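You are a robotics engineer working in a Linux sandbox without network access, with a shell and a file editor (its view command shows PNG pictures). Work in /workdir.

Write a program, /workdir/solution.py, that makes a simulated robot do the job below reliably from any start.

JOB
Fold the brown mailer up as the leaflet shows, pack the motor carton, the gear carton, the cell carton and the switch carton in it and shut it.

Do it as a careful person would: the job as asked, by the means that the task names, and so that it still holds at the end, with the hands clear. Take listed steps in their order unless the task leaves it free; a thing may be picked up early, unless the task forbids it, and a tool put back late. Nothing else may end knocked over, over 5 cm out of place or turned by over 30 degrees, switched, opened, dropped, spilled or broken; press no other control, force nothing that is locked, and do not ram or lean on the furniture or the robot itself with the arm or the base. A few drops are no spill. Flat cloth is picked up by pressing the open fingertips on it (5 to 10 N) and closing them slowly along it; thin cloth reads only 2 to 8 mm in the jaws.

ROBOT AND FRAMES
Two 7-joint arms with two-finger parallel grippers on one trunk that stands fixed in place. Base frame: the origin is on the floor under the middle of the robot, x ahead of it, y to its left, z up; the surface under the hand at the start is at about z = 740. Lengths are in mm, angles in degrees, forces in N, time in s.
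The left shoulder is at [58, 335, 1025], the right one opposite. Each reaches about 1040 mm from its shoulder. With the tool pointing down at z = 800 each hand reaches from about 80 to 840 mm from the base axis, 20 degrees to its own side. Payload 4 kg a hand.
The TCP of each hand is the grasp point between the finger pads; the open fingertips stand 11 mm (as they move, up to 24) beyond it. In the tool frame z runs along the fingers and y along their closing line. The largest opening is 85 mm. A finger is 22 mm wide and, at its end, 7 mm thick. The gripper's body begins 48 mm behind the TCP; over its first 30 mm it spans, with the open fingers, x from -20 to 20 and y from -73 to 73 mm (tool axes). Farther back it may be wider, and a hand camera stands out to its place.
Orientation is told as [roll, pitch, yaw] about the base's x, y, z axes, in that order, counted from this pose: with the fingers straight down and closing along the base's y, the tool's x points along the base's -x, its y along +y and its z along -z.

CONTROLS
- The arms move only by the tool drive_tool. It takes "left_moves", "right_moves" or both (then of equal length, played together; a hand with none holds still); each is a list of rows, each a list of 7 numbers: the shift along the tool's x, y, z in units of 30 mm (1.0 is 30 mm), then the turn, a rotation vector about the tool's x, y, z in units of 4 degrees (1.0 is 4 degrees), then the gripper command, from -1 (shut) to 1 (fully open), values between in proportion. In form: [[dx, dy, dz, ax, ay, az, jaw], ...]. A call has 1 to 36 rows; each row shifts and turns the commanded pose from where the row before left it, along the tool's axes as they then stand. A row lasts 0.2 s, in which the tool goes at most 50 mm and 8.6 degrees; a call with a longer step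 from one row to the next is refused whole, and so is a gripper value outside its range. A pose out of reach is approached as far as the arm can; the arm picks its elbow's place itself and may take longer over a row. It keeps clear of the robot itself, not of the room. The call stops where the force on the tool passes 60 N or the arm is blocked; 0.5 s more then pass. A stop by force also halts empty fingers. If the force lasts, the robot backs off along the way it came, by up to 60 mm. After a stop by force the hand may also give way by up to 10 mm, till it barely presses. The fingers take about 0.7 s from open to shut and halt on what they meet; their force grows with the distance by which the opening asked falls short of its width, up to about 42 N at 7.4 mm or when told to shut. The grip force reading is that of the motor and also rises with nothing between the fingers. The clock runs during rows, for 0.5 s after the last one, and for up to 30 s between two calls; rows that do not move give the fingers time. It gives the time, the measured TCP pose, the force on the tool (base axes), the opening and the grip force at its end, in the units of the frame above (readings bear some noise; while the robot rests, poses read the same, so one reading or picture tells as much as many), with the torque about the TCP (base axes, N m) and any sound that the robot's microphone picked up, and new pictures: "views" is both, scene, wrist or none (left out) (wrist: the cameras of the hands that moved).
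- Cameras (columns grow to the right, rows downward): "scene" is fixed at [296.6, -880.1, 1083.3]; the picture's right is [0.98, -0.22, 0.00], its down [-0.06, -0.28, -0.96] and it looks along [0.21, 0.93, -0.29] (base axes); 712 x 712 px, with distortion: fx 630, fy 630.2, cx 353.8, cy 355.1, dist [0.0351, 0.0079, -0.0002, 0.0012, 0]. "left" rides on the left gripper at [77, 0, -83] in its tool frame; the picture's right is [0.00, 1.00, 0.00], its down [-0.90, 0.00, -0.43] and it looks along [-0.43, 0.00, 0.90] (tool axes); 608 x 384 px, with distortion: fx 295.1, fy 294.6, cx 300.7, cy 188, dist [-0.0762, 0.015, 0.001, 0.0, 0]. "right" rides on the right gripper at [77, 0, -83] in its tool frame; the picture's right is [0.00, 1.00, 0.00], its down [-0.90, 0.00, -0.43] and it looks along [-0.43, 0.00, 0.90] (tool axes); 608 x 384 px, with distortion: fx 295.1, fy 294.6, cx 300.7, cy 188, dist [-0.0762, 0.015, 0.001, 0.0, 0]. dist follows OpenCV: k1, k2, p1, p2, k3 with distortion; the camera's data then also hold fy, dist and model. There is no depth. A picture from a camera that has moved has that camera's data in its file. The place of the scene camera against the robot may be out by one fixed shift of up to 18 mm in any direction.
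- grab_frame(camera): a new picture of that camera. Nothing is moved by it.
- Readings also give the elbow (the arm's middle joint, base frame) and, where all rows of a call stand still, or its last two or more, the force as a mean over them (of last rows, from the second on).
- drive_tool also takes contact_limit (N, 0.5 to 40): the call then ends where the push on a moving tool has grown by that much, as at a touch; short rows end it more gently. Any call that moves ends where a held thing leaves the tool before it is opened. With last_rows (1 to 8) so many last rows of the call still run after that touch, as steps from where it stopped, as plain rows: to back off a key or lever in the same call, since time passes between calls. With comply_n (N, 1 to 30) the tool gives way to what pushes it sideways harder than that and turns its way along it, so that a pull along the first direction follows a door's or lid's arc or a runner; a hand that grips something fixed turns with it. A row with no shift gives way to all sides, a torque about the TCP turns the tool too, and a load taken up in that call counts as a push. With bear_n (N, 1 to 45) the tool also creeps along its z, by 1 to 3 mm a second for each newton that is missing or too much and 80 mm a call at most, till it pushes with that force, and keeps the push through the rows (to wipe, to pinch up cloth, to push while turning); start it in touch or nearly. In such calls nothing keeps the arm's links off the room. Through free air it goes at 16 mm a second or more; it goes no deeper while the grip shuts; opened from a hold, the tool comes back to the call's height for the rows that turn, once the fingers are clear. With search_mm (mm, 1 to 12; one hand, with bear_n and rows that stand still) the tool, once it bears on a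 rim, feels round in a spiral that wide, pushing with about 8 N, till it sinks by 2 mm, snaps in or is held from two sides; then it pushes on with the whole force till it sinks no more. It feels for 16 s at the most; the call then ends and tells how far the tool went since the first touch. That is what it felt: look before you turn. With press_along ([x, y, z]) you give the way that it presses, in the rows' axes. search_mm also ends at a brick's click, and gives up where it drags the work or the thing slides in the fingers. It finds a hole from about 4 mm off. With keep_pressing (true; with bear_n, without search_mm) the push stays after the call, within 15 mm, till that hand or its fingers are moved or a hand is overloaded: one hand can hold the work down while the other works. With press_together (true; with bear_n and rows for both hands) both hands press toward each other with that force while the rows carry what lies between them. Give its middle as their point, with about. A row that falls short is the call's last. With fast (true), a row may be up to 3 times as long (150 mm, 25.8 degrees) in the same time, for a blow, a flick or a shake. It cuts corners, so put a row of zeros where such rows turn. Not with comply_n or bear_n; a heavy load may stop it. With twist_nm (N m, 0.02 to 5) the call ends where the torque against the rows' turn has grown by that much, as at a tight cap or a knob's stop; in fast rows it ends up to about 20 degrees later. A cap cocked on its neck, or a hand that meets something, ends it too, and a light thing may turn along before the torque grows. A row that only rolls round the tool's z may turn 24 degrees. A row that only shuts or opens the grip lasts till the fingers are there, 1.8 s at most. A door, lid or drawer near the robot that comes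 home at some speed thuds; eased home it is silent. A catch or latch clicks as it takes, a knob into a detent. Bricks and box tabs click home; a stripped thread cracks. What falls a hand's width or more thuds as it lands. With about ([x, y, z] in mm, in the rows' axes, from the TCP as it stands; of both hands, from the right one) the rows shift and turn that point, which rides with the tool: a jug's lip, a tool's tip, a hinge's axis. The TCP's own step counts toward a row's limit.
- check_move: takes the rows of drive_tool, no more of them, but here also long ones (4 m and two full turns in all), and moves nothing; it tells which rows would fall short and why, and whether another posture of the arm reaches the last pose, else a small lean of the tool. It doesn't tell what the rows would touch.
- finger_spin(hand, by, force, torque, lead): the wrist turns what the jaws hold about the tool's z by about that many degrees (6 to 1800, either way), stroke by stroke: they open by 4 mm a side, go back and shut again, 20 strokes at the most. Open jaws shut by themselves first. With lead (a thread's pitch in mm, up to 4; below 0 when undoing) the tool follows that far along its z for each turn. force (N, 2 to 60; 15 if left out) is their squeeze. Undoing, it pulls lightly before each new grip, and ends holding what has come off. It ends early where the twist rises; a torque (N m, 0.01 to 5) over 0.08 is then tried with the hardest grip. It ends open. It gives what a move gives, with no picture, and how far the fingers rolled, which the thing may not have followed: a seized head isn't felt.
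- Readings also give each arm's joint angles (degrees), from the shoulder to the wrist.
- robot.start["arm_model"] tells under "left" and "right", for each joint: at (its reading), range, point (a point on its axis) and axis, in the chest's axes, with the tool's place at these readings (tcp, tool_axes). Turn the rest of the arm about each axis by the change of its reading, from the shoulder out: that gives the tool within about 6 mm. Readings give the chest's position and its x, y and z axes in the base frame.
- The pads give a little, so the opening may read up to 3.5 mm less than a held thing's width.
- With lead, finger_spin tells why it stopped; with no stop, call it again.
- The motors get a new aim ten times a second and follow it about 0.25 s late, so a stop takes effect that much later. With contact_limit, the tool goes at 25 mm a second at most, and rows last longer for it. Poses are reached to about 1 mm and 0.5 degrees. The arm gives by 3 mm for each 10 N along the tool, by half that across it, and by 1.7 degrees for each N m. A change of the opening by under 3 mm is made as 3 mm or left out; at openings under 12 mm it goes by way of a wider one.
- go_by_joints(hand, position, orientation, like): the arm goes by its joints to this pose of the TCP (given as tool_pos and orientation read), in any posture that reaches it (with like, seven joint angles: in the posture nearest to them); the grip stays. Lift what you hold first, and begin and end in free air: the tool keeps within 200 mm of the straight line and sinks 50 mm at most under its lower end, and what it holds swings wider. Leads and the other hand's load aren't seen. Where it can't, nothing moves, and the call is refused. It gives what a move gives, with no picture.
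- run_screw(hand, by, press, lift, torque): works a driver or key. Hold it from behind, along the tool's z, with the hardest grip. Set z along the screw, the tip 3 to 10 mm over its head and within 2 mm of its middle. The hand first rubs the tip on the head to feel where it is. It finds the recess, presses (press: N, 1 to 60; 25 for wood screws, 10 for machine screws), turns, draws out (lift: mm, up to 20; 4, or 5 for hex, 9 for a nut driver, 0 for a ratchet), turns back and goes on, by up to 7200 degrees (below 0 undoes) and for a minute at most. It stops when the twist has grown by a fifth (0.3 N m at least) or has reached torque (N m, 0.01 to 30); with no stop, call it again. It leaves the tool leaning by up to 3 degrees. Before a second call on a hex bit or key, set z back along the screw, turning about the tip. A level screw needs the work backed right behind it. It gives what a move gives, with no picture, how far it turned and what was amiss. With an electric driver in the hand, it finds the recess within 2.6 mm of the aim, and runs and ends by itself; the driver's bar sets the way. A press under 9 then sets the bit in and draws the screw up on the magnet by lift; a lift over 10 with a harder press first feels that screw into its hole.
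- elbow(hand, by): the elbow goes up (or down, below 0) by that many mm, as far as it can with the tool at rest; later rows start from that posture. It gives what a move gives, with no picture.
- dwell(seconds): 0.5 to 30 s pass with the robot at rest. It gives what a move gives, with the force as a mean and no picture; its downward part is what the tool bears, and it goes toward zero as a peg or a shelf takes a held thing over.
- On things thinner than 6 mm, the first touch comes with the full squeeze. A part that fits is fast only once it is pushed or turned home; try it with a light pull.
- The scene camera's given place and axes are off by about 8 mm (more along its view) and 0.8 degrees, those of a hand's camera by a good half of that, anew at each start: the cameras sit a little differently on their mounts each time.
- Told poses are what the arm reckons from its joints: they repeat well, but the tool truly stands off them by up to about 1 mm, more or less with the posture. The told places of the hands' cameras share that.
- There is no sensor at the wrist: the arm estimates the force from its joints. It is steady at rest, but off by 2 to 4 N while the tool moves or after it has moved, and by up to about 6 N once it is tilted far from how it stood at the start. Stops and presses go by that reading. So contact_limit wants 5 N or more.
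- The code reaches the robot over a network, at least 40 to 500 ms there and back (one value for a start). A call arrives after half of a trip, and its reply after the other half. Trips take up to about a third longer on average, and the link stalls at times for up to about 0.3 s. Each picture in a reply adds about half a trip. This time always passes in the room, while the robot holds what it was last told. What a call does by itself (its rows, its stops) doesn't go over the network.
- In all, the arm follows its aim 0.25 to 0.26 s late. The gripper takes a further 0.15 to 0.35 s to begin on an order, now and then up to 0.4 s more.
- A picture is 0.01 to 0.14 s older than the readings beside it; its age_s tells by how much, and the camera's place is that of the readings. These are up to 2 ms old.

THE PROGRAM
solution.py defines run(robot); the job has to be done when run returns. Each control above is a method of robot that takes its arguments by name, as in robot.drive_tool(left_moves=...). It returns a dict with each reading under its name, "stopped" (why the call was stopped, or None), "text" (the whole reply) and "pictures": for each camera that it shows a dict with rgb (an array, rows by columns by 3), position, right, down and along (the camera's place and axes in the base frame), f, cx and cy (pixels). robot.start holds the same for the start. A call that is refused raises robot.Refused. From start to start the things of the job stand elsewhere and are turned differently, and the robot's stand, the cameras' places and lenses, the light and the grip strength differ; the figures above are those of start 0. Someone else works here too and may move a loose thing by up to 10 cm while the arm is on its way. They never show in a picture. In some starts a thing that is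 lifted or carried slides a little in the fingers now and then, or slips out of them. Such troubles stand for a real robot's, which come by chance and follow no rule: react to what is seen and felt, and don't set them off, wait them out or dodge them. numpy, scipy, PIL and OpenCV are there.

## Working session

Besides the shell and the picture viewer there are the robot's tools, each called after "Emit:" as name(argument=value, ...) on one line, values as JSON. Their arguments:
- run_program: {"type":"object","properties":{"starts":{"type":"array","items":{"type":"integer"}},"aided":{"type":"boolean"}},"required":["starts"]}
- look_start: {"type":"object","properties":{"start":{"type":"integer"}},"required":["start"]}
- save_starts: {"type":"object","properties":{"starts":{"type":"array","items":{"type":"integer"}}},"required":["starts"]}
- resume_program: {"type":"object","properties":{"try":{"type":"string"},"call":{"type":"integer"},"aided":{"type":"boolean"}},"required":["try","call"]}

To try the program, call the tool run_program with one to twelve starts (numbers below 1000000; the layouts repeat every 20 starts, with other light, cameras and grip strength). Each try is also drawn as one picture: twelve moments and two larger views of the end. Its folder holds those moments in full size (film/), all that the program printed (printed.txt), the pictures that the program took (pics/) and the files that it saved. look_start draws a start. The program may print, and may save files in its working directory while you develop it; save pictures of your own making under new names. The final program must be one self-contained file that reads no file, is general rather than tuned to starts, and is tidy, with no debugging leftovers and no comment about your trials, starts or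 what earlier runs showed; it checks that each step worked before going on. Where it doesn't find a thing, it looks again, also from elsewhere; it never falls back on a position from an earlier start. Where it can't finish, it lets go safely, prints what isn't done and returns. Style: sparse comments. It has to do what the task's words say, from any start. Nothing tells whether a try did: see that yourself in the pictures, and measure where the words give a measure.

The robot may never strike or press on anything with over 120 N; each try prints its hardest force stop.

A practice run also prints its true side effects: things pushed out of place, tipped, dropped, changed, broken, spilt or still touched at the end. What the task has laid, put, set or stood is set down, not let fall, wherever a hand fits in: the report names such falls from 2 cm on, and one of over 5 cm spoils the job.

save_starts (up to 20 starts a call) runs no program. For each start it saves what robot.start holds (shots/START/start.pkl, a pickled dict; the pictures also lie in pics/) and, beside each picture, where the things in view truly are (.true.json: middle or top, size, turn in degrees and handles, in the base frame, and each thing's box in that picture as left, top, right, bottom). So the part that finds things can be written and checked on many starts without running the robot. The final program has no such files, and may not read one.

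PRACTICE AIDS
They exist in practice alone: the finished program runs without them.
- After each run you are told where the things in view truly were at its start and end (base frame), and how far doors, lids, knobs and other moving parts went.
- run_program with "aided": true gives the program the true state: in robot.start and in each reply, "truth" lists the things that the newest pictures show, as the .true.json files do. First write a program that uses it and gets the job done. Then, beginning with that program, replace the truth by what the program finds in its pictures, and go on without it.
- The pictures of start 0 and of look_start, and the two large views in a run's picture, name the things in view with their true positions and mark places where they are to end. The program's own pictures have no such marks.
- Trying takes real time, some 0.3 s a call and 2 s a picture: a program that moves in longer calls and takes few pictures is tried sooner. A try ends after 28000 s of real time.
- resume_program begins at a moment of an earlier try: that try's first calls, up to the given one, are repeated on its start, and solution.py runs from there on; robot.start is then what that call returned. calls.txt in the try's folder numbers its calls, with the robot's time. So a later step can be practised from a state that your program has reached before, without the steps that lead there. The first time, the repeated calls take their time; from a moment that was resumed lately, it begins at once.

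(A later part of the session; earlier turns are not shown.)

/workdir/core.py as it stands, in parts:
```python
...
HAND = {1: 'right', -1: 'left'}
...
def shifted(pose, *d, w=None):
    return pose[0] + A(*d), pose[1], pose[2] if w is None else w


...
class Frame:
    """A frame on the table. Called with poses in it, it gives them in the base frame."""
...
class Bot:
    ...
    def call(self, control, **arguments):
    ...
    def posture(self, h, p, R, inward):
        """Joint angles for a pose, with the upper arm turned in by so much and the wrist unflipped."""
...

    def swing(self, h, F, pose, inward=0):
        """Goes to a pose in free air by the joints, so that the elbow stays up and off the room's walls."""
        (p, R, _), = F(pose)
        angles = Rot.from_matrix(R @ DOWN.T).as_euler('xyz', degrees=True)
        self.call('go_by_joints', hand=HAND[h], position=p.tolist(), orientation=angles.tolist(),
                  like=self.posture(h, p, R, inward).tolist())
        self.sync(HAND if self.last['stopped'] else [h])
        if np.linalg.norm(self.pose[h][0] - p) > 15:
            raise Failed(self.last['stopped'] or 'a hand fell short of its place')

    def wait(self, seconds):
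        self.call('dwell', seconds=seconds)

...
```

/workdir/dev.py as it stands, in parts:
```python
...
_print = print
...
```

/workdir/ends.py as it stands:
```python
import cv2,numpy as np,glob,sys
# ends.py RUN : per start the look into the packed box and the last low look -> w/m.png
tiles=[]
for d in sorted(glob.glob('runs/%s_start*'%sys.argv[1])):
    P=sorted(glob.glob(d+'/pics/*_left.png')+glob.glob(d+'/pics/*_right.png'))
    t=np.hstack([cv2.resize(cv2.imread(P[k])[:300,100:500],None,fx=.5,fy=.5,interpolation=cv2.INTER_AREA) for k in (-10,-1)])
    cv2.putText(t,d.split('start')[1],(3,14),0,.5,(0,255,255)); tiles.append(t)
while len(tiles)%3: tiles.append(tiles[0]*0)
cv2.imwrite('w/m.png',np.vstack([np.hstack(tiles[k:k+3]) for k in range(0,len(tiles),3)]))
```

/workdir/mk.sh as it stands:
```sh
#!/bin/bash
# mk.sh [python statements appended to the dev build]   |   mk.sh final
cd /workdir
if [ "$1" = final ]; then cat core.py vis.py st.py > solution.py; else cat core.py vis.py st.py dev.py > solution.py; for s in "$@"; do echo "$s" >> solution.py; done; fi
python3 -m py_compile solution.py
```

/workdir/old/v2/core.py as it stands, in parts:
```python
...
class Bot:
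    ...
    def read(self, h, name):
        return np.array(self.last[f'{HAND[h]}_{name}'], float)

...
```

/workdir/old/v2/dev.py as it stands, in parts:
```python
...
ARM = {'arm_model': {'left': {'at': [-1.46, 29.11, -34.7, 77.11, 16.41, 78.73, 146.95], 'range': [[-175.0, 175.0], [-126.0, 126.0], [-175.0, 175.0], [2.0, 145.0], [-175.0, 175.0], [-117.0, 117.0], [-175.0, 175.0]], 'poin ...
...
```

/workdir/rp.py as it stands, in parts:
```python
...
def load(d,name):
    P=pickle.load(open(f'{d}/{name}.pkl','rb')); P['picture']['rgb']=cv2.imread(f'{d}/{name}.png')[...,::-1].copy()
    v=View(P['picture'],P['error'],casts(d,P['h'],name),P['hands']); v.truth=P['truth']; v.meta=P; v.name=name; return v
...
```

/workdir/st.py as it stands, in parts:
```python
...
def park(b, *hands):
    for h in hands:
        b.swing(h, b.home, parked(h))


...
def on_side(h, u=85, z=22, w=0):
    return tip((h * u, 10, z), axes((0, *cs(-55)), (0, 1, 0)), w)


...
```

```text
truly, at the start (base frame, mm): brown mailer middle [530.0, -79.0, 741.0], turned -109.0 degrees; motor carton middle [520.0, 336.0, 755.0], turned 168.0 degrees; brown mailer inside top [534.0, -81.0, 743.0], turned -109.0 degrees; gear carton middle [676.0, -391.0, 754.0], turned -108.0 degrees; cell carton middle [592.0, -364.0, 753.0], turned -112.0 degrees; switch carton middle [507.0, 249.0, 753.0], turned 172.0 degrees; brown mailer right inner wall middle [470.0, -251.0, 741.0], turned to 0.0 degrees (shut 90.0, open 0.0); brown mailer right wall top middle [480.0, -221.0, 741.0], turned to 0.0 degrees (shut 90.0, open 0.0); brown mailer right outer wall middle [491.0, -190.0, 741.0], turned to -0.0 degrees (shut 90.0, open 0.0); brown mailer right back ear middle [573.0, -211.0, 741.0], turned to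 0.0 degrees (shut 90.0, open 0.0); brown mailer right front ear middle [414.0, -155.0, 741.0], turned to -0.0 degrees (shut 90.0, open 0.0); white kit tray middle [634.0, -378.0, 745.0], turned -108.0 degrees; brown mailer left front ear middle [487.0, 52.0, 741.0], turned to -0.0 degrees (shut 90.0, open 0.0); brown mailer right lid wing middle [658.0, -229.0, 741.0], turned to 0.0 degrees (shut 90.0, open 0.0); white kit tray middle [513.0, 292.0, 745.0], turned 172.0 degrees; brown mailer back wall middle [611.0, -108.0, 741.0], turned to -0.0 degrees (shut 90.0, open 0.0)
truly, at the end (base frame, mm): brown mailer middle [472.0, -45.0, 741.0], turned -90.0 degrees; white kit tray middle [513.0, 292.0, 745.0], turned 172.0 degrees; brown mailer right wall top middle [472.0, -130.0, 800.0], turned to 87.1 degrees (shut 90.0, open 0.0); brown mailer left wall top middle [471.0, 40.0, 800.0], turned to 88.4 degrees (shut 90.0, open 0.0); white kit tray middle [634.0, -378.0, 745.0], turned -108.0 degrees; brown mailer right outer wall middle [472.0, -133.0, 771.0], turned to 89.5 degrees (shut 90.0, open 0.0); brown mailer left outer wall middle [471.0, 44.0, 771.0], turned to 89.5 degrees (shut 90.0, open 0.0); brown mailer right lid wing middle [472.0, -122.0, 777.0], turned to 88.9 degrees (shut 90.0, open 0.0); brown mailer left lid wing middle [472.0, 33.0, 777.0], turned to 88.9 degrees (shut 90.0, open 0.0); brown mailer right inner wall middle [472.0, -126.0, 771.0], turned to 92.2 degrees (shut 90.0, open 0.0); brown mailer left inner wall middle [472.0, 37.0, 771.0], turned to 90.9 degrees (shut 90.0, open 0.0); brown mailer lid middle [472.0, -45.0, 798.0], turned to 90.2 degrees (shut 90.0, open 0.0); brown mailer tuck flap middle [418.0, -45.0, 771.0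], turned to 89.4 degrees (shut 90.0, open 0.0); brown mailer front wall middle [415.0, -45.0, 770.0], turned to 89.3 degrees (shut 90.0, open 0.0); brown mailer back wall middle [528.0, -45.0, 771.0], turned to 91.1 degrees (shut 90.0, open 0.0); red lead middle [703.0, 450.0, 743.0]
truly, parts that move: brown mailer right inner wall turns from 90 (shut) to 0 (open) degrees: 0 at the start, 0 to 100.5 on the way, 92.2 at the end; brown mailer right wall top turns from 90 (shut) to 0 (open) degrees: 0 at the start, 0 to 98.6 on the way, 87.1 at the end; brown mailer right outer wall turns from 90 (shut) to 0 (open) degrees: -0 at the start, -2.6 to 93.4 on the way, 89.5 at the end; brown mailer right back ear turns from 90 (shut) to 0 (open) degrees: 0 at the start, -1.9 to 129.9 on the way, 89.5 at the end; brown mailer right front ear turns from 90 (shut) to 0 (open) degrees: -0 at the start, -0 to 145.3 on the way, 89.5 at the end; brown mailer left front ear turns from 90 (shut) to 0 (open) degrees: -0 at the start, -0 to 142.2 on the way, 89.5 at the end; brown mailer right lid wing turns from 90 (shut) to 0 (open) degrees: 0 at the start, -2.1 to 119.4 on the way, 88.9 at the end; brown mailer back wall turns from 90 (shut) to 0 (open) degrees: -0 at the start, -0.1 to 139.2 on the way, 91.1 at the end
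The mailer is folded, packed and shut.

start 159: the program ran to its end; ended at 844 s after 303 calls; force stops 0; side effects: none; picture: runs/078_start159/film.png
truly, at the start (base frame, mm): brown mailer middle [356.0, -63.0, 741.0], turned -68.0 degrees; motor carton middle [369.0, 284.0, 755.0], turned 118.0 degrees; brown mailer inside top [360.0, -61.0, 743.0], turned -68.0 degrees; gear carton middle [336.0, -443.0, 754.0], turned 161.0 degrees; cell carton middle [365.0, -360.0, 753.0], turned 157.0 degrees; switch carton middle [295.0, 238.0, 753.0], turned 122.0 degrees; brown mailer left lid wing middle [478.0, 92.0, 741.0], turned to 0.0 degrees (shut 90.0, open 0.0); brown mailer tuck flap middle [588.0, 31.0, 741.0], turned to -0.0 degrees (shut 90.0, open 0.0); brown mailer lid middle [514.0, 1.0, 741.0], turned to -0.0 degrees (shut 90.0, open 0.0); brown mailer left back ear middle [393.0, 71.0, 741.0], turned to 0.0 degrees (shut 90.0, open 0.0); brown mailer right inner wall middle [425.0, -231.0, 741.0], turned to 0.0 degrees (shut 90.0, open 0.0); teal club t-shirt middle [620.0, -581.0, 772.0], its own corners (two of the hem, then the upper outer ends) [[615.0, -502.0, 741.0], [623.0, -574.0, 741.0], [521.0, -630.0, 741.0], [696.0, -526.0, 741.0]], the middle of its top edge [597.0, -665.0, 745.0], 20% lying open; brown mailer back wall middle [436.0, -31.0, 741.0], turned to -0.0 degrees (shut 90.0, open 0.0); white kit tray middle [350.0, -401.0, 745.0], turned 161.0 degrees; brown mailer right wall top middle [413.0, -202.0, 741.0], turned to 0.0 degrees (shut 90.0, open 0.0); mailer leaflet middle [793.0, 4.0, 873.0], turned -99.0 degrees
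truly, at the end (base frame, mm): white kit tray middle [350.0, -401.0, 745.0], turned 161.0 degrees; brown mailer right wall top middle [473.0, -132.0, 800.0], turned to 87.6 degrees (shut 90.0, open 0.0); white kit tray middle [332.0, 261.0, 745.0], turned 122.0 degrees; brown mailer left wall top middle [470.0, 38.0, 800.0], turned to 83.3 degrees (shut 90.0, open 0.0); brown mailer right outer wall middle [473.0, -136.0, 771.0], turned to 89.5 degrees (shut 90.0, open 0.0); brown mailer right lid wing middle [473.0, -125.0, 777.0], turned to 88.9 degrees (shut 90.0, open 0.0); brown mailer left outer wall middle [470.0, 41.0, 771.0], turned to 89.6 degrees (shut 90.0, open 0.0); brown mailer right inner wall middle [473.0, -129.0, 771.0], turned to 91.7 degrees (shut 90.0, open 0.0); brown mailer left lid wing middle [470.0, 30.0, 777.0], turned to 88.9 degrees (shut 90.0, open 0.0); brown mailer left inner wall middle [470.0, 34.0, 772.0], turned to 95.9 degrees (shut 90.0, open 0.0); red lead middle [553.0, 450.0, 743.0]; teal club t-shirt middle [620.0, -581.0, 772.0], its own corners (two of the hem, then the upper outer ends) [[615.0, -502.0, 741.0], [623.0, -574.0, 741.0], [521.0, -630.0, 741.0], [696.0, -526.0, 741.0]], the middle of its top edge [597.0, -665.0, 745.0], 20% lying open; brown mailer lid middle [472.0, -47.0, 799.0], turned to 89.7 degrees (shut 90.0, open 0.0); brown mailer tuck flap middle [418.0, -48.0, 772.0], turned to 89.9 degrees (shut 90.0, open 0.0); brown mailer front wall middle [415.0, -48.0, 770.0], turned to 89.3 degrees (shut 90.0, open 0.0); brown mailer back wall middle [528.0, -46.0, 771.0], turned to 91.1 degrees (shut 90.0, open 0.0)
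truly, parts that move: brown mailer left lid wing turns from 90 (shut) to 0 (open) degrees: 0 at the start, 0 to 119 on the way, 88.9 at the end; brown mailer tuck flap turns from 90 (shut) to 0 (open) degrees: -0 at the start, -0.5 to 110.7 on the way, 89.9 at the end; brown mailer lid turns from 90 (shut) to 0 (open) degrees: -0 at the start, -10.7 to 89.7 on the way, 89.7 at the end; brown mailer left back ear turns from 90 (shut) to 0 (open) degrees: 0 at the start, 0 to 132.8 on the way, 89.5 at the end; brown mailer right inner wall turns from 90 (shut) to 0 (open) degrees: 0 at the start, 0 to 100.8 on the way, 91.7 at the end; brown mailer back wall turns from 90 (shut) to 0 (open) degrees: -0 at the start, -0 to 139.2 on the way, 91.1 at the end; brown mailer right wall top turns from 90 (shut) to 0 (open) degrees: 0 at the start, 0 to 99.2 on the way, 87.6 at the end; brown mailer right outer wall turns from 90 (shut) to 0 (open) degrees: -0 at the start, -2.7 to 93.2 on the way, 89.5 at the end
The mailer is folded, packed and shut.
```

```bash
cd /workdir && python3 ends.py 078 && cp w/m.png w/ends078.png && python3 - <<'E'
import glob,cv2,numpy as np,os
s=157
P=sorted(glob.glob(f'runs/078_start{s}/pics/*_left.png')+glob.glob(f'runs/078_start{s}/pics/*_right.png'))
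G=[int(l.split()[0]) for l in open(f'runs/078_start{s}/calls.txt') if 'grab_frame' in l]
P=P[len(P)-len(G):]
sel=[(g,p) for g,p in zip(G,P) if 170<=g<=228][:15]
T=[]
for g,p in sel:
    t=cv2.resize(cv2.imread(p),None,fx=.45,fy=.45,interpolation=cv2.INTER_AREA); cv2.putText(t,f'{s} #{g}',(3,14),0,.5,(0,255,255)); T.append(t)
while len(T)%5: T.append(T[0]*0)
cv2.imwrite('w/m2.png',np.vstack([np.hstack(T[k:k+5]) for k in range(0,len(T),5)]))
E
sed -n 108,140p runs/078_start153/calls.txt | tr '\n' ';'
```

```text
108 318.2 s drive_tool;109 324.9 s drive_tool;110 327.8 s drive_tool;111 333.4 s drive_tool;112 335.3 s drive_tool;113 336.6 s drive_tool;114 337.8 s drive_tool;115 339.1 s drive_tool;116 341.4 s drive_tool;117 343.8 s drive_tool;118 357.4 s go_by_joints;119 369.6 s go_by_joints;120 372.8 s drive_tool;121 373.0 s grab_frame;122 373.4 s grab_frame;123 376.4 s drive_tool;124 379.9 s drive_tool;125 382.4 s drive_tool;126 383.4 s drive_tool;127 384.3 s drive_tool;128 385.7 s go_by_joints;129 387.1 s go_by_joints;130 390.3 s drive_tool;131 390.5 s grab_frame;132 390.9 s grab_frame;133 394.1 s drive_tool;134 405.4 s go_by_joints;135 408.4 s drive_tool;136 410.9 s drive_tool;137 422.3 s go_by_joints;138 424.4 s drive_tool;139 427.9 s drive_tool;140 434.6 s drive_tool;
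```

View /workdir/w/ends078.png

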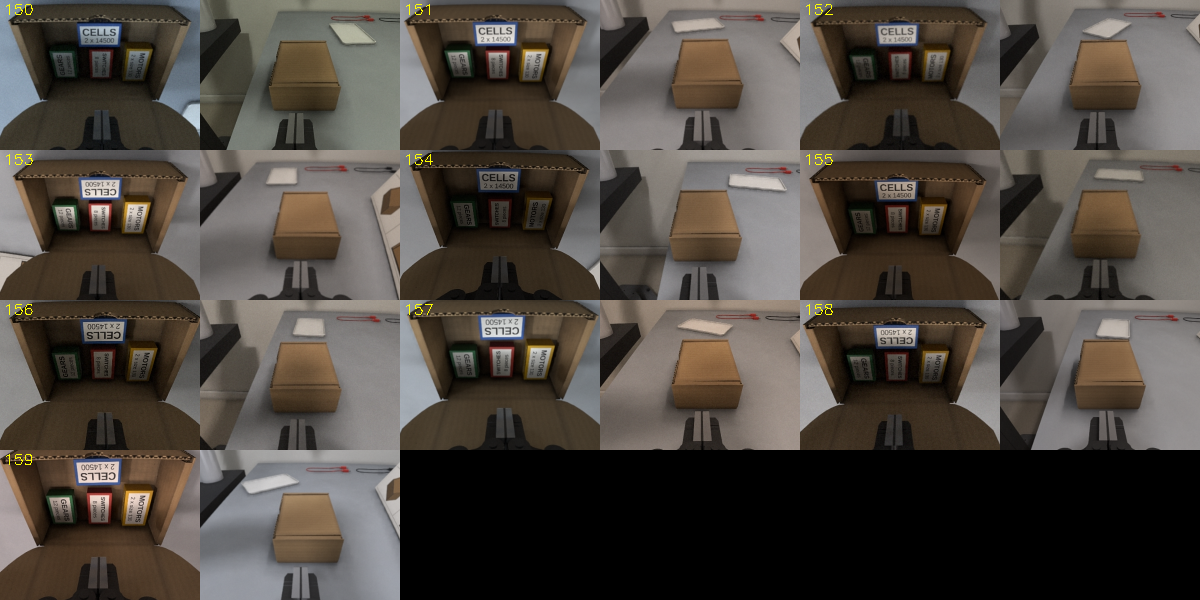

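View /workdir/w/m2.png

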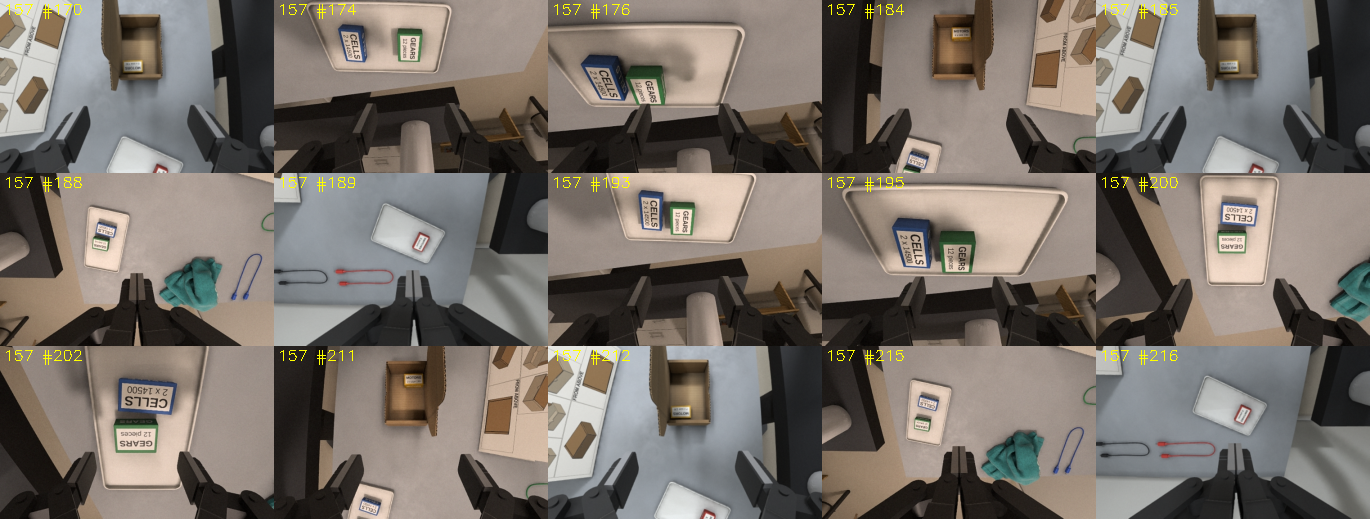

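```bash
cd /workdir && cat > w/e7.py <<'E'
def run(robot):
    for k, v in pickle.load(open('/workdir/runs/046_start51/state06.pkl', 'rb'))['arm'].items() if False else ARM.items(): robot.start.setdefault(k, v)
    b = Bot(robot); b.home = Frame(484, 8, -90); F = Frame(484, -42, -78)
    q = lambda: [np.round(b.last[HAND[h] + '_joint angles']) for h in HAND]
    P = shifted(on_side(1, 84.7, 17, 45), 30, -50, 120)
    _print('q', q(), b.last['right_elbow'], b.last['left_elbow'])
    (p, R, _), = F(P)
    for inward in (-15, -15, -15, -10, -5, 0, 6):
        _print(inward, 'like', np.round(b.posture(1, p, R, inward)))
        t = b.last['clock']
        try:
            b.swing(1, F, P, inward); _print('  ok', q()[0], round(b.last['clock'] - t, 1), b.last['right_elbow']); break
        except Failed as why: _print('  refused', why)
    for k in range(3):
        park(b, 1); _print('parked', q()[0]); t = b.last['clock']
        try: b.swing(1, F, P, -15); _print('  ok', q()[0], round(b.last['clock'] - t, 1))
        except Failed as why: _print('  refused', why)
E
python3 - <<'E'
import pickle
a=pickle.load(open('/workdir/runs/046_start51/state06.pkl','rb'))['arm']
open('/workdir/w/e7a.py','w').write('ARM = %r\n'%a)
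E
./mk.sh "$(cat w/e7a.py)" "$(cat w/e7.py)"
```

```text
(no output)
```

Emit:
resume_program(try="078_start153", call=123)

```text
start 153: the program ran to its end; ended at 453 s after 7 calls; force stops 0; side effects: none; picture: runs/079_start153/film.png
truly, at the start (base frame, mm): brown mailer middle [342.0, 44.0, 741.0], turned -61.0 degrees; motor carton middle [379.0, 433.0, 755.0], turned 178.0 degrees; brown mailer inside top [346.0, 46.0, 743.0], turned -61.0 degrees; gear carton middle [406.0, -422.0, 754.0], turned -162.0 degrees; cell carton middle [379.0, -338.0, 753.0], turned -166.0 degrees; switch carton middle [382.0, 345.0, 753.0], turned -178.0 degrees; brown mailer tuck flap middle [560.0, 166.0, 741.0], turned to -0.0 degrees (shut 90.0, open 0.0); brown mailer right inner wall middle [431.0, -115.0, 741.0], turned to 0.0 degrees (shut 90.0, open 0.0); brown mailer left lid wing middle [443.0, 213.0, 741.0], turned to 0.0 degrees (shut 90.0, open 0.0); brown mailer right wall top middle [416.0, -87.0, 741.0], turned to 0.0 degrees (shut 90.0, open 0.0); brown mailer right outer wall middle [400.0, -59.0, 741.0], turned to -0.0 degrees (shut 90.0, open 0.0); brown mailer right back ear middle [470.0, -11.0, 741.0], turned to 0.0 degrees (shut 90.0, open 0.0); red plug middle [663.0, 474.0, 746.0], turned -90.0 degrees; red lead middle [553.0, 500.0, 743.0]; brown mailer lid middle [490.0, 126.0, 741.0], turned to -0.0 degrees (shut 90.0, open 0.0); white kit tray middle [381.0, 389.0, 745.0], turned -178.0 degrees
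truly, at the end (base frame, mm): brown mailer middle [484.0, -43.0, 741.0], turned -78.0 degrees; motor carton middle [379.0, 433.0, 755.0], turned 178.0 degrees; brown mailer inside top [488.0, -42.0, 743.0], turned -78.0 degrees; gear carton middle [406.0, -422.0, 754.0], turned -162.0 degrees; cell carton middle [379.0, -338.0, 753.0], turned -166.0 degrees; brown mailer right wall top middle [502.0, -127.0, 800.0], turned to 86.8 degrees (shut 90.0, open 0.0); brown mailer right lid wing middle [563.0, -127.0, 855.0], turned to -1.4 degrees (shut 90.0, open 0.0); brown mailer right front ear middle [470.0, -133.0, 770.0], turned to 89.5 degrees (shut 90.0, open 0.0); brown mailer right outer wall middle [502.0, -130.0, 771.0], turned to 89.5 degrees (shut 90.0, open 0.0); brown mailer right inner wall middle [501.0, -123.0, 771.0], turned to 92.5 degrees (shut 90.0, open 0.0); brown mailer right back ear middle [533.0, -120.0, 769.0], turned to 89.5 degrees (shut 90.0, open 0.0); brown mailer lid middle [542.0, -31.0, 854.0], turned to -1.2 degrees (shut 90.0, open 0.0); brown mailer tuck flap middle [544.0, -31.0, 935.0], turned to 0.2 degrees (shut 90.0, open 0.0); brown mailer front wall middle [428.0, -55.0, 770.0], turned to 88.1 degrees (shut 90.0, open 0.0); brown mailer back wall middle [540.0, -32.0, 771.0], turned to 89.3 degrees (shut 90.0, open 0.0); brown mailer left front ear middle [434.0, 36.0, 770.0], turned to 82.7 degrees (shut 90.0, open 0.0)
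truly, parts that move: brown mailer tuck flap turns from 90 (shut) to 0 (open) degrees: -0 at the start, -0 to 0.3 on the way, 0.2 at the end; brown mailer right inner wall turns from 90 (shut) to 0 (open) degrees: 0 at the start, 0 to 100.8 on the way, 92.5 at the end; brown mailer left lid wing turns from 90 (shut) to 0 (open) degrees: 0 at the start, 0 to 0.5 on the way, 0.5 at the end; brown mailer right wall top turns from 90 (shut) to 0 (open) degrees: 0 at the start, 0 to 99 on the way, 86.8 at the end; brown mailer right outer wall turns from 90 (shut) to 0 (open) degrees: -0 at the start, -2.5 to 93.4 on the way, 89.5 at the end; brown mailer right back ear turns from 90 (shut) to 0 (open) degrees: 0 at the start, -1.9 to 132.7 on the way, 89.5 at the end; brown mailer lid turns from 90 (shut) to 0 (open) degrees: -0 at the start, -9 to 7.5 on the way, -1.2 at the end; brown mailer left back ear turns from 90 (shut) to 0 (open) degrees: 0 at the start, 0 to 129.2 on the way, 84.2 at the end
q [array([-1., 13., -6., 89.,  1., 78., 85.]), array([-2., 13., -4., 89.,  1., 78., 88.])] [156.1, -337.1, 1434.0] [155.8, 339.1, 1434.0]
-15 like [ -15.   23.  -52.  133.   92.   26. -101.]
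  ok [ -17.   30.  -62.  136.  102.   39. -114.] 11.1 [252.2, -398.0, 1393.2]
parked [-0. 14. -5. 88.  2. 78. 85.]
  ok [ -17.   30.  -62.  136.  103.   38. -114.] 11.0
parked [-0. 14. -6. 88.  1. 78. 84.]
  ok [ -17.   30.  -62.  136.  103.   39. -114.] 11.0
parked [-0. 14. -5. 88.  1. 78. 85.]
  ok [ -16.   30.  -62.  136.  102.   39. -114.] 11.0
```

```bash
cd /workdir && python3 - <<'E'
s=open('core.py').read()
old='''    def swing(self, h, F, pose, inward=0):
'''
assert old in s
s=s.replace(old,'''    def swing(self, h, F, pose, inward=0, retries=2):
''')
old='''        self.call('go_by_joints', hand=HAND[h], position=p.tolist(), orientation=angles.tolist(),
                  like=self.posture(h, p, R, inward).tolist())
'''
assert old in s
s=s.replace(old,'''        try:
            self.call('go_by_joints', hand=HAND[h], position=p.tolist(), orientation=angles.tolist(),
                      like=self.posture(h, p, R, inward).tolist())
        except Failed:
            if not retries:
                raise
            return self.swing(h, F, shifted(pose, 0, 0, 10), inward + 3, retries - 1)
''')
open('core.py','w').write(s)
E
./mk.sh final && awk 'length>120' solution.py | wc -l && cp solution.py old/solution_080.py && diff old/solution_078.py solution.py; grep -n "open(\|pickle\|truth\|imwrite" solution.py
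```

```text
0
213c213
<     def swing(self, h, F, pose, inward=0):
---
>     def swing(self, h, F, pose, inward=0, retries=2):
217,218c217,223
<         self.call('go_by_joints', hand=HAND[h], position=p.tolist(), orientation=angles.tolist(),
<                   like=self.posture(h, p, R, inward).tolist())
---
>         try:
>             self.call('go_by_joints', hand=HAND[h], position=p.tolist(), orientation=angles.tolist(),
>                       like=self.posture(h, p, R, inward).tolist())
>         except Failed:
>             if not retries:
>                 raise
>             return self.swing(h, F, shifted(pose, 0, 0, 10), inward + 3, retries - 1)
```

Emit:
run_program(starts=[160,161,162,163,164,165,166,167,168,169])

```text
start 160: the program ran to its end; ended at 886 s after 324 calls; force stops 0; side effects: none; picture: runs/080_start160/film.png
truly, at the start (base frame, mm): brown mailer middle [524.0, -4.0, 741.0], turned -126.0 degrees; motor carton middle [586.0, 357.0, 755.0], turned -89.0 degrees; brown mailer inside top [527.0, -7.0, 743.0], turned -126.0 degrees; gear carton middle [435.0, -351.0, 754.0], turned 82.0 degrees; cell carton middle [522.0, -363.0, 753.0], turned 78.0 degrees; switch carton middle [674.0, 365.0, 753.0], turned -85.0 degrees; brown mailer right lid wing middle [604.0, -184.0, 741.0], turned to 0.0 degrees (shut 90.0, open 0.0); white kit tray middle [479.0, -357.0, 745.0], turned 82.0 degrees; brown mailer right back ear middle [528.0, -143.0, 741.0], turned to 0.0 degrees (shut 90.0, open 0.0); brown mailer left front ear middle [520.0, 134.0, 741.0], turned to -0.0 degrees (shut 90.0, open 0.0); brown mailer right inner wall middle [417.0, -151.0, 741.0], turned to 0.0 degrees (shut 90.0, open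 0.0); brown mailer right wall top middle [436.0, -126.0, 741.0], turned to 0.0 degrees (shut 90.0, open 0.0); brown mailer right outer wall middle [455.0, -99.0, 741.0], turned to -0.0 degrees (shut 90.0, open 0.0); brown mailer left wall top middle [612.0, 117.0, 741.0], turned to 0.0 degrees (shut 90.0, open 0.0); brown mailer left outer wall middle [593.0, 91.0, 741.0], turned to -0.0 degrees (shut 90.0, open 0.0); brown mailer left inner wall middle [630.0, 143.0, 741.0], turned to 0.0 degrees (shut 90.0, open 0.0)
truly, at the end (base frame, mm): white kit tray middle [479.0, -357.0, 745.0], turned 82.0 degrees; brown mailer left wall top middle [473.0, 88.0, 800.0], turned to 86.9 degrees (shut 90.0, open 0.0); brown mailer right wall top middle [474.0, -82.0, 800.0], turned to 87.0 degrees (shut 90.0, open 0.0); white kit tray middle [630.0, 361.0, 745.0], turned -85.0 degrees; brown mailer left outer wall middle [473.0, 91.0, 771.0], turned to 89.5 degrees (shut 90.0, open 0.0); brown mailer right outer wall middle [474.0, -86.0, 771.0], turned to 89.5 degrees (shut 90.0, open 0.0); brown mailer left lid wing middle [473.0, 80.0, 777.0], turned to 88.9 degrees (shut 90.0, open 0.0); brown mailer right lid wing middle [474.0, -75.0, 777.0], turned to 88.9 degrees (shut 90.0, open 0.0); brown mailer left inner wall middle [473.0, 84.0, 771.0], turned to 92.4 degrees (shut 90.0, open 0.0); brown mailer right inner wall middle [474.0, -79.0, 771.0], turned to 92.2 degrees (shut 90.0, open 0.0); brown mailer lid middle [474.0, 3.0, 798.0], turned to 90.8 degrees (shut 90.0, open 0.0); brown mailer tuck flap middle [420.0, 3.0, 771.0], turned to 88.8 degrees (shut 90.0, open 0.0); brown mailer front wall middle [417.0, 3.0, 770.0], turned to 89.4 degrees (shut 90.0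, open 0.0); brown mailer back wall middle [529.0, 3.0, 771.0], turned to 91.0 degrees (shut 90.0, open 0.0); red lead middle [704.0, 500.0, 743.0]
truly, parts that move: brown mailer right lid wing turns from 90 (shut) to 0 (open) degrees: 0 at the start, -1.8 to 118.9 on the way, 88.9 at the end; brown mailer right back ear turns from 90 (shut) to 0 (open) degrees: 0 at the start, 0 to 126 on the way, 89.5 at the end; brown mailer left front ear turns from 90 (shut) to 0 (open) degrees: -0 at the start, -0 to 143.8 on the way, 89.5 at the end; brown mailer right inner wall turns from 90 (shut) to 0 (open) degrees: 0 at the start, 0 to 100.8 on the way, 92.2 at the end; brown mailer right wall top turns from 90 (shut) to 0 (open) degrees: 0 at the start, 0 to 99 on the way, 87 at the end; brown mailer right outer wall turns from 90 (shut) to 0 (open) degrees: -0 at the start, -0 to 93.1 on the way, 89.5 at the end; brown mailer left wall top turns from 90 (shut) to 0 (open) degrees: 0 at the start, 0 to 98.6 on the way, 86.9 at the end; brown mailer left outer wall turns from 90 (shut) to 0 (open) degrees: -0 at the start, -2.8 to 93.4 on the way, 89.5 at the end
packing the switch carton: it is no longer under the hand
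The mailer is folded, packed and shut.

start 161: the program ran to its end; ended at 879 s after 303 calls; force stops 0; side effects: none; picture: runs/080_start161/film.png
truly, at the start (base frame, mm): brown mailer middle [527.0, -27.0, 741.0], turned -115.0 degrees; motor carton middle [521.0, 388.0, 755.0], turned -96.0 degrees; brown mailer inside top [531.0, -28.0, 743.0], turned -115.0 degrees; gear carton middle [513.0, -403.0, 754.0], turned 161.0 degrees; cell carton middle [542.0, -320.0, 753.0], turned 156.0 degrees; switch carton middle [609.0, 385.0, 753.0], turned -92.0 degrees; brown mailer right back ear middle [557.0, -162.0, 741.0], turned to 0.0 degrees (shut 90.0, open 0.0); brown mailer right outer wall middle [477.0, -133.0, 741.0], turned to -0.0 degrees (shut 90.0, open 0.0); brown mailer right wall top middle [464.0, -162.0, 741.0], turned to 0.0 degrees (shut 90.0, open 0.0); brown mailer right inner wall middle [450.0, -191.0, 741.0], turned to 0.0 degrees (shut 90.0, open 0.0); brown mailer right lid wing middle [640.0, -188.0, 741.0], turned to 0.0 degrees (shut 90.0, open 0.0); brown mailer back wall middle [605.0, -63.0, 741.0], turned to -0.0 degrees (shut 90.0, open 0.0); brown mailer right front ear middle [404.0, -90.0, 741.0], turned to -0.0 degrees (shut 90.0, open 0.0); brown mailer left front ear middle [497.0, 109.0, 741.0], turned to -0.0 degrees (shut 90.0, open 0.0); brown mailer left inner wall middle [604.0, 138.0, 741.0], turned to 0.0 degrees (shut 90.0, open 0.0); brown mailer lid middle [681.0, -98.0, 741.0], turned to -0.0 degrees (shut 90.0, open 0.0)
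truly, at the end (base frame, mm): white kit tray middle [528.0, -361.0, 745.0], turned 161.0 degrees; white kit tray middle [565.0, 387.0, 745.0], turned -92.0 degrees; brown mailer right wall top middle [477.0, -56.0, 800.0], turned to 87.3 degrees (shut 90.0, open 0.0); brown mailer left wall top middle [469.0, 115.0, 800.0], turned to 87.4 degrees (shut 90.0, open 0.0); brown mailer right outer wall middle [477.0, -59.0, 771.0], turned to 89.5 degrees (shut 90.0, open 0.0); brown mailer right inner wall middle [477.0, -52.0, 771.0], turned to 92.0 degrees (shut 90.0, open 0.0); brown mailer left outer wall middle [469.0, 118.0, 771.0], turned to 89.5 degrees (shut 90.0, open 0.0); brown mailer left lid wing middle [469.0, 107.0, 777.0], turned to 88.9 degrees (shut 90.0, open 0.0); brown mailer left inner wall middle [469.0, 111.0, 771.0], turned to 91.8 degrees (shut 90.0, open 0.0); brown mailer lid middle [473.0, 30.0, 798.0], turned to 90.6 degrees (shut 90.0, open 0.0); brown mailer tuck flap middle [419.0, 27.0, 771.0], turned to 89.0 degrees (shut 90.0, open 0.0); brown mailer front wall middle [416.0, 27.0, 770.0], turned to 89.4 degrees (shut 90.0, open 0.0); red lead middle [703.0, 500.0, 743.0]; brown mailer back wall middle [529.0, 32.0, 771.0], turned to 91.0 degrees (shut 90.0, open 0.0)
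truly, parts that move: brown mailer right back ear turns from 90 (shut) to 0 (open) degrees: 0 at the start, -1.4 to 135 on the way, 89.5 at the end; brown mailer right outer wall turns from 90 (shut) to 0 (open) degrees: -0 at the start, -2.8 to 93 on the way, 89.5 at the end; brown mailer right wall top turns from 90 (shut) to 0 (open) degrees: 0 at the start, 0 to 98.5 on the way, 87.3 at the end; brown mailer right inner wall turns from 90 (shut) to 0 (open) degrees: 0 at the start, 0 to 100.6 on the way, 92 at the end; brown mailer right lid wing turns from 90 (shut) to 0 (open) degrees: 0 at the start, -3.8 to 119.9 on the way, 88.9 at the end; brown mailer back wall turns from 90 (shut) to 0 (open) degrees: -0 at the start, -0 to 139 on the way, 91 at the end; brown mailer right front ear turns from 90 (shut) to 0 (open) degrees: -0 at the start, -0 to 141.4 on the way, 89.5 at the end; brown mailer left front ear turns from 90 (shut) to 0 (open) degrees: -0 at the start, -0 to 145.4 on the way, 89.5 at the end
The mailer is folded, packed and shut.

start 162: the program ran to its end; ended at 854 s after 304 calls; force stops 0; side effects: none; picture: runs/080_start162/film.png
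truly, at the start (base frame, mm): brown mailer middle [507.0, 44.0, 741.0], turned -103.0 degrees; motor carton middle [556.0, 366.0, 755.0], turned 19.0 degrees; brown mailer inside top [511.0, 43.0, 743.0], turned -103.0 degrees; gear carton middle [490.0, -301.0, 754.0], turned 19.0 degrees; cell carton middle [519.0, -384.0, 753.0], turned 15.0 degrees; switch carton middle [522.0, 447.0, 753.0], turned 23.0 degrees; brown mailer right inner wall middle [465.0, -133.0, 741.0], turned to 0.0 degrees (shut 90.0, open 0.0); brown mailer right wall top middle [472.0, -102.0, 741.0], turned to 0.0 degrees (shut 90.0, open 0.0); white kit tray middle [504.0, -342.0, 745.0], turned 19.0 degrees; brown mailer left inner wall middle [548.0, 221.0, 741.0], turned to 0.0 degrees (shut 90.0, open 0.0); brown mailer right outer wall middle [480.0, -71.0, 741.0], turned to -0.0 degrees (shut 90.0, open 0.0); brown mailer right back ear middle [564.0, -82.0, 741.0], turned to 0.0 degrees (shut 90.0, open 0.0); brown mailer left wall top middle [541.0, 190.0, 741.0], turned to 0.0 degrees (shut 90.0, open 0.0); brown mailer left front ear middle [450.0, 170.0, 741.0], turned to -0.0 degrees (shut 90.0, open 0.0); brown mailer left outer wall middle [533.0, 158.0, 741.0], turned to -0.0 degrees (shut 90.0, open 0.0); brown mailer right lid wing middle [650.0, -91.0, 741.0], turned to 0.0 degrees (shut 90.0, open 0.0)
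truly, at the end (base frame, mm): white kit tray middle [504.0, -342.0, 745.0], turned 19.0 degrees; white kit tray middle [539.0, 407.0, 745.0], turned 23.0 degrees; brown mailer right wall top middle [473.0, -57.0, 800.0], turned to 89.4 degrees (shut 90.0, open 0.0); brown mailer left wall top middle [468.0, 113.0, 800.0], turned to 87.8 degrees (shut 90.0, open 0.0); brown mailer right outer wall middle [473.0, -61.0, 771.0], turned to 89.5 degrees (shut 90.0, open 0.0); brown mailer right lid wing middle [473.0, -49.0, 777.0], turned to 88.9 degrees (shut 90.0, open 0.0); brown mailer right inner wall middle [472.0, -53.0, 771.0], turned to 89.9 degrees (shut 90.0, open 0.0); brown mailer left outer wall middle [467.0, 116.0, 771.0], turned to 89.5 degrees (shut 90.0, open 0.0); brown mailer left lid wing middle [468.0, 105.0, 777.0], turned to 88.9 degrees (shut 90.0, open 0.0); brown mailer left inner wall middle [468.0, 109.0, 771.0], turned to 91.5 degrees (shut 90.0, open 0.0); brown mailer lid middle [471.0, 28.0, 798.0], turned to 90.4 degrees (shut 90.0, open 0.0); brown mailer tuck flap middle [416.0, 26.0, 771.0], turned to 89.1 degrees (shut 90.0, open 0.0); brown mailer front wall middle [413.0, 26.0, 770.0], turned to 89.4 degrees (shut 90.0, open 0.0); brown mailer back wall middle [526.0, 30.0, 771.0], turned to 90.9 degrees (shut 90.0, open 0.0); red lead middle [703.0, 550.0, 743.0]
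truly, parts that move: brown mailer right inner wall turns from 90 (shut) to 0 (open) degrees: 0 at the start, 0 to 99.7 on the way, 89.9 at the end; brown mailer right wall top turns from 90 (shut) to 0 (open) degrees: 0 at the start, 0 to 98.8 on the way, 89.4 at the end; brown mailer left inner wall turns from 90 (shut) to 0 (open) degrees: 0 at the start, 0 to 100.7 on the way, 91.5 at the end; brown mailer right outer wall turns from 90 (shut) to 0 (open) degrees: -0 at the start, -2.8 to 93.1 on the way, 89.5 at the end; brown mailer right back ear turns from 90 (shut) to 0 (open) degrees: 0 at the start, -1.4 to 129 on the way, 89.5 at the end; brown mailer left wall top turns from 90 (shut) to 0 (open) degrees: 0 at the start, 0 to 99.1 on the way, 87.8 at the end; brown mailer left front ear turns from 90 (shut) to 0 (open) degrees: -0 at the start, -0 to 142.6 on the way, 89.5 at the end; brown mailer left outer wall turns from 90 (shut) to 0 (open) degrees: -0 at the start, -0 to 93.2 on the way, 89.5 at the end
The mailer is folded, packed and shut.

start 163: the program ran to its end; ended at 844 s after 303 calls; force stops 0; side effects: none; picture: runs/080_start163/film.png
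truly, at the start (base frame, mm): brown mailer middle [568.0, -25.0, 741.0], turned -25.0 degrees; motor carton middle [491.0, 312.0, 755.0], turned -16.0 degrees; brown mailer inside top [569.0, -22.0, 743.0], turned -25.0 degrees; gear carton middle [565.0, -429.0, 754.0], turned -136.0 degrees; cell carton middle [504.0, -365.0, 753.0], turned -140.0 degrees; switch carton middle [509.0, 398.0, 753.0], turned -11.0 degrees; brown mailer left lid wing middle [551.0, 171.0, 741.0], turned to 0.0 degrees (shut 90.0, open 0.0); brown mailer left back ear middle [504.0, 97.0, 741.0], turned to 0.0 degrees (shut 90.0, open 0.0); brown mailer front wall middle [531.0, -102.0, 741.0], turned to 0.0 degrees (shut 90.0, open 0.0); white kit tray middle [535.0, -397.0, 745.0], turned -136.0 degrees; brown mailer right front ear middle [631.0, -148.0, 741.0], turned to -0.0 degrees (shut 90.0, open 0.0); brown mailer lid middle [640.0, 128.0, 741.0], turned to -0.0 degrees (shut 90.0, open 0.0); white kit tray middle [500.0, 355.0, 745.0], turned -12.0 degrees; brown mailer tuck flap middle [674.0, 201.0, 741.0], turned to -0.0 degrees (shut 90.0, open 0.0); brown mailer left front ear middle [432.0, -55.0, 741.0], turned to -0.0 degrees (shut 90.0, open 0.0); brown mailer back wall middle [604.0, 52.0, 741.0], turned to -0.0 degrees (shut 90.0, open 0.0)
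truly, at the end (base frame, mm): white kit tray middle [500.0, 355.0, 745.0], turned -12.0 degrees; white kit tray middle [535.0, -397.0, 745.0], turned -136.0 degrees; brown mailer right wall top middle [469.0, -114.0, 800.0], turned to 88.0 degrees (shut 90.0, open 0.0); brown mailer left wall top middle [469.0, 57.0, 800.0], turned to 84.6 degrees (shut 90.0, open 0.0); brown mailer right outer wall middle [469.0, -117.0, 771.0], turned to 89.5 degrees (shut 90.0, open 0.0); brown mailer right lid wing middle [470.0, -106.0, 777.0], turned to 88.9 degrees (shut 90.0, open 0.0); brown mailer left outer wall middle [469.0, 60.0, 771.0], turned to 89.5 degrees (shut 90.0, open 0.0); brown mailer right inner wall middle [469.0, -110.0, 771.0], turned to 91.3 degrees (shut 90.0, open 0.0); brown mailer left lid wing middle [469.0, 49.0, 777.0], turned to 88.9 degrees (shut 90.0, open 0.0); brown mailer left inner wall middle [469.0, 53.0, 772.0], turned to 94.7 degrees (shut 90.0, open 0.0); brown mailer lid middle [470.0, -29.0, 798.0], turned to 90.1 degrees (shut 90.0, open 0.0); brown mailer tuck flap middle [415.0, -29.0, 772.0], turned to 89.5 degrees (shut 90.0, open 0.0); brown mailer front wall middle [413.0, -29.0, 770.0], turned to 89.4 degrees (shut 90.0, open 0.0); brown mailer back wall middle [525.0, -28.0, 771.0], turned to 91.0 degrees (shut 90.0, open 0.0); red lead middle [703.0, 450.0, 743.0]
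truly, parts that move: brown mailer left lid wing turns from 90 (shut) to 0 (open) degrees: 0 at the start, -0.3 to 119.5 on the way, 88.9 at the end; brown mailer left back ear turns from 90 (shut) to 0 (open) degrees: 0 at the start, 0 to 132.7 on the way, 89.5 at the end; brown mailer front wall turns from 90 (shut) to 0 (open) degrees: 0 at the start, -22.7 to 107.2 on the way, 89.4 at the end; brown mailer right front ear turns from 90 (shut) to 0 (open) degrees: -0 at the start, -0 to 145.5 on the way, 89.5 at the end; brown mailer lid turns from 90 (shut) to 0 (open) degrees: -0 at the start, -12.2 to 90.1 on the way, 90.1 at the end; brown mailer tuck flap turns from 90 (shut) to 0 (open) degrees: -0 at the start, -0.7 to 113.4 on the way, 89.5 at the end; brown mailer left front ear turns from 90 (shut) to 0 (open) degrees: -0 at the start, -0 to 143.5 on the way, 89.5 at the end; brown mailer back wall turns from 90 (shut) to 0 (open) degrees: -0 at the start, -0.1 to 138.9 on the way, 91 at the end
The mailer is folded, packed and shut.

start 164: the program ran to its end; ended at 895 s after 303 calls; force stops 0; side effects: none; picture: runs/080_start164/film.png
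truly, at the start (base frame, mm): brown mailer middle [422.0, 76.0, 741.0], turned -144.0 degrees; motor carton middle [467.0, 429.0, 755.0], turned 90.0 degrees; brown mailer inside top [424.0, 73.0, 743.0], turned -144.0 degrees; gear carton middle [348.0, -292.0, 754.0], turned 30.0 degrees; cell carton middle [393.0, -368.0, 753.0], turned 26.0 degrees; switch carton middle [379.0, 422.0, 753.0], turned 95.0 degrees; brown mailer right lid wing middle [442.0, -120.0, 741.0], turned to 0.0 degrees (shut 90.0, open 0.0); brown mailer left front ear middle [462.0, 208.0, 741.0], turned to -0.0 degrees (shut 90.0, open 0.0); brown mailer right back ear middle [382.0, -57.0, 741.0], turned to 0.0 degrees (shut 90.0, open 0.0); brown mailer lid middle [521.0, -62.0, 741.0], turned to -0.0 degrees (shut 90.0, open 0.0); white kit tray middle [423.0, 426.0, 745.0], turned 94.0 degrees; brown mailer tuck flap middle [568.0, -127.0, 741.0], turned to -0.0 degrees (shut 90.0, open 0.0); brown mailer back wall middle [472.0, 6.0, 741.0], turned to -0.0 degrees (shut 90.0, open 0.0); brown mailer left wall top middle [543.0, 163.0, 741.0], turned to 0.0 degrees (shut 90.0, open 0.0); brown mailer left inner wall middle [569.0, 182.0, 741.0], turned to 0.0 degrees (shut 90.0, open 0.0); brown mailer left outer wall middle [517.0, 144.0, 741.0], turned to -0.0 degrees (shut 90.0, open 0.0)
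truly, at the end (base frame, mm): brown mailer middle [473.0, 66.0, 741.0], turned -90.0 degrees; white kit tray middle [423.0, 426.0, 745.0], turned 94.0 degrees; white kit tray middle [370.0, -330.0, 745.0], turned 30.0 degrees; brown mailer left wall top middle [472.0, 152.0, 800.0], turned to 86.7 degrees (shut 90.0, open 0.0); brown mailer right wall top middle [473.0, -19.0, 800.0], turned to 86.8 degrees (shut 90.0, open 0.0); brown mailer left outer wall middle [472.0, 155.0, 771.0], turned to 89.5 degrees (shut 90.0, open 0.0); brown mailer right outer wall middle [473.0, -22.0, 771.0], turned to 89.5 degrees (shut 90.0, open 0.0); brown mailer left lid wing middle [472.0, 144.0, 777.0], turned to 88.9 degrees (shut 90.0, open 0.0); brown mailer right lid wing middle [473.0, -11.0, 777.0], turned to 88.9 degrees (shut 90.0, open 0.0); brown mailer left inner wall middle [472.0, 148.0, 771.0], turned to 92.6 degrees (shut 90.0, open 0.0); brown mailer right inner wall middle [473.0, -15.0, 771.0], turned to 92.5 degrees (shut 90.0, open 0.0); red lead middle [554.0, 550.0, 743.0]; red plug middle [663.0, 524.0, 746.0], turned -90.0 degrees; teal club t-shirt middle [619.0, -481.0, 772.0], its own corners (two of the hem, then the upper outer ends) [[615.0, -402.0, 741.0], [623.0, -474.0, 741.0], [521.0, -530.0, 741.0], [696.0, -426.0, 741.0]], the middle of its top edge [597.0, -565.0, 745.0], 20% lying open; brown mailer lid middle [473.0, 66.0, 798.0], turned to 90.3 degrees (shut 90.0, open 0.0); red plug middle [663.0, 576.0, 746.0], turned -90.0 degrees
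truly, parts that move: brown mailer right lid wing turns from 90 (shut) to 0 (open) degrees: 0 at the start, -1.9 to 119.2 on the way, 88.9 at the end; brown mailer left front ear turns from 90 (shut) to 0 (open) degrees: -0 at the start, -0 to 145.6 on the way, 89.5 at the end; brown mailer right back ear turns from 90 (shut) to 0 (open) degrees: 0 at the start, -0.1 to 132.1 on the way, 89.5 at the end; brown mailer lid turns from 90 (shut) to 0 (open) degrees: -0 at the start, -7.2 to 90.3 on the way, 90.3 at the end; brown mailer tuck flap turns from 90 (shut) to 0 (open) degrees: -0 at the start, -0 to 108.9 on the way, 89.3 at the end; brown mailer back wall turns from 90 (shut) to 0 (open) degrees: -0 at the start, -0.1 to 138.9 on the way, 91 at the end; brown mailer left wall top turns from 90 (shut) to 0 (open) degrees: 0 at the start, 0 to 99.2 on the way, 86.7 at the end; brown mailer left inner wall turns from 90 (shut) to 0 (open) degrees: 0 at the start, 0 to 100.5 on the way, 92.6 at the end
The mailer is folded, packed and shut.

start 165: the program ran to its end; ended at 847 s after 303 calls; force stops 0; side effects: none; picture: runs/080_start165/film.png
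truly, at the start (base frame, mm): brown mailer middle [549.0, 6.0, 741.0], turned -104.0 degrees; motor carton middle [475.0, 258.0, 755.0], turned -32.0 degrees; brown mailer inside top [553.0, 5.0, 743.0], turned -104.0 degrees; gear carton middle [486.0, -451.0, 754.0], turned 117.0 degrees; cell carton middle [565.0, -412.0, 753.0], turned 112.0 degrees; switch carton middle [516.0, 336.0, 753.0], turned -27.0 degrees; brown mailer left front ear middle [495.0, 134.0, 741.0], turned to -0.0 degrees (shut 90.0, open 0.0); brown mailer left outer wall middle [578.0, 120.0, 741.0], turned to -0.0 degrees (shut 90.0, open 0.0); brown mailer left wall top middle [587.0, 152.0, 741.0], turned to 0.0 degrees (shut 90.0, open 0.0); brown mailer left inner wall middle [595.0, 182.0, 741.0], turned to 0.0 degrees (shut 90.0, open 0.0); brown mailer front wall middle [467.0, 28.0, 741.0], turned to 0.0 degrees (shut 90.0, open 0.0); white kit tray middle [495.0, 297.0, 745.0], turned -27.0 degrees; brown mailer left back ear middle [658.0, 92.0, 741.0], turned to 0.0 degrees (shut 90.0, open 0.0); brown mailer back wall middle [632.0, -15.0, 741.0], turned to -0.0 degrees (shut 90.0, open 0.0); brown mailer right inner wall middle [504.0, -169.0, 741.0], turned to 0.0 degrees (shut 90.0, open 0.0); brown mailer right wall top middle [512.0, -139.0, 741.0], turned to 0.0 degrees (shut 90.0, open 0.0)
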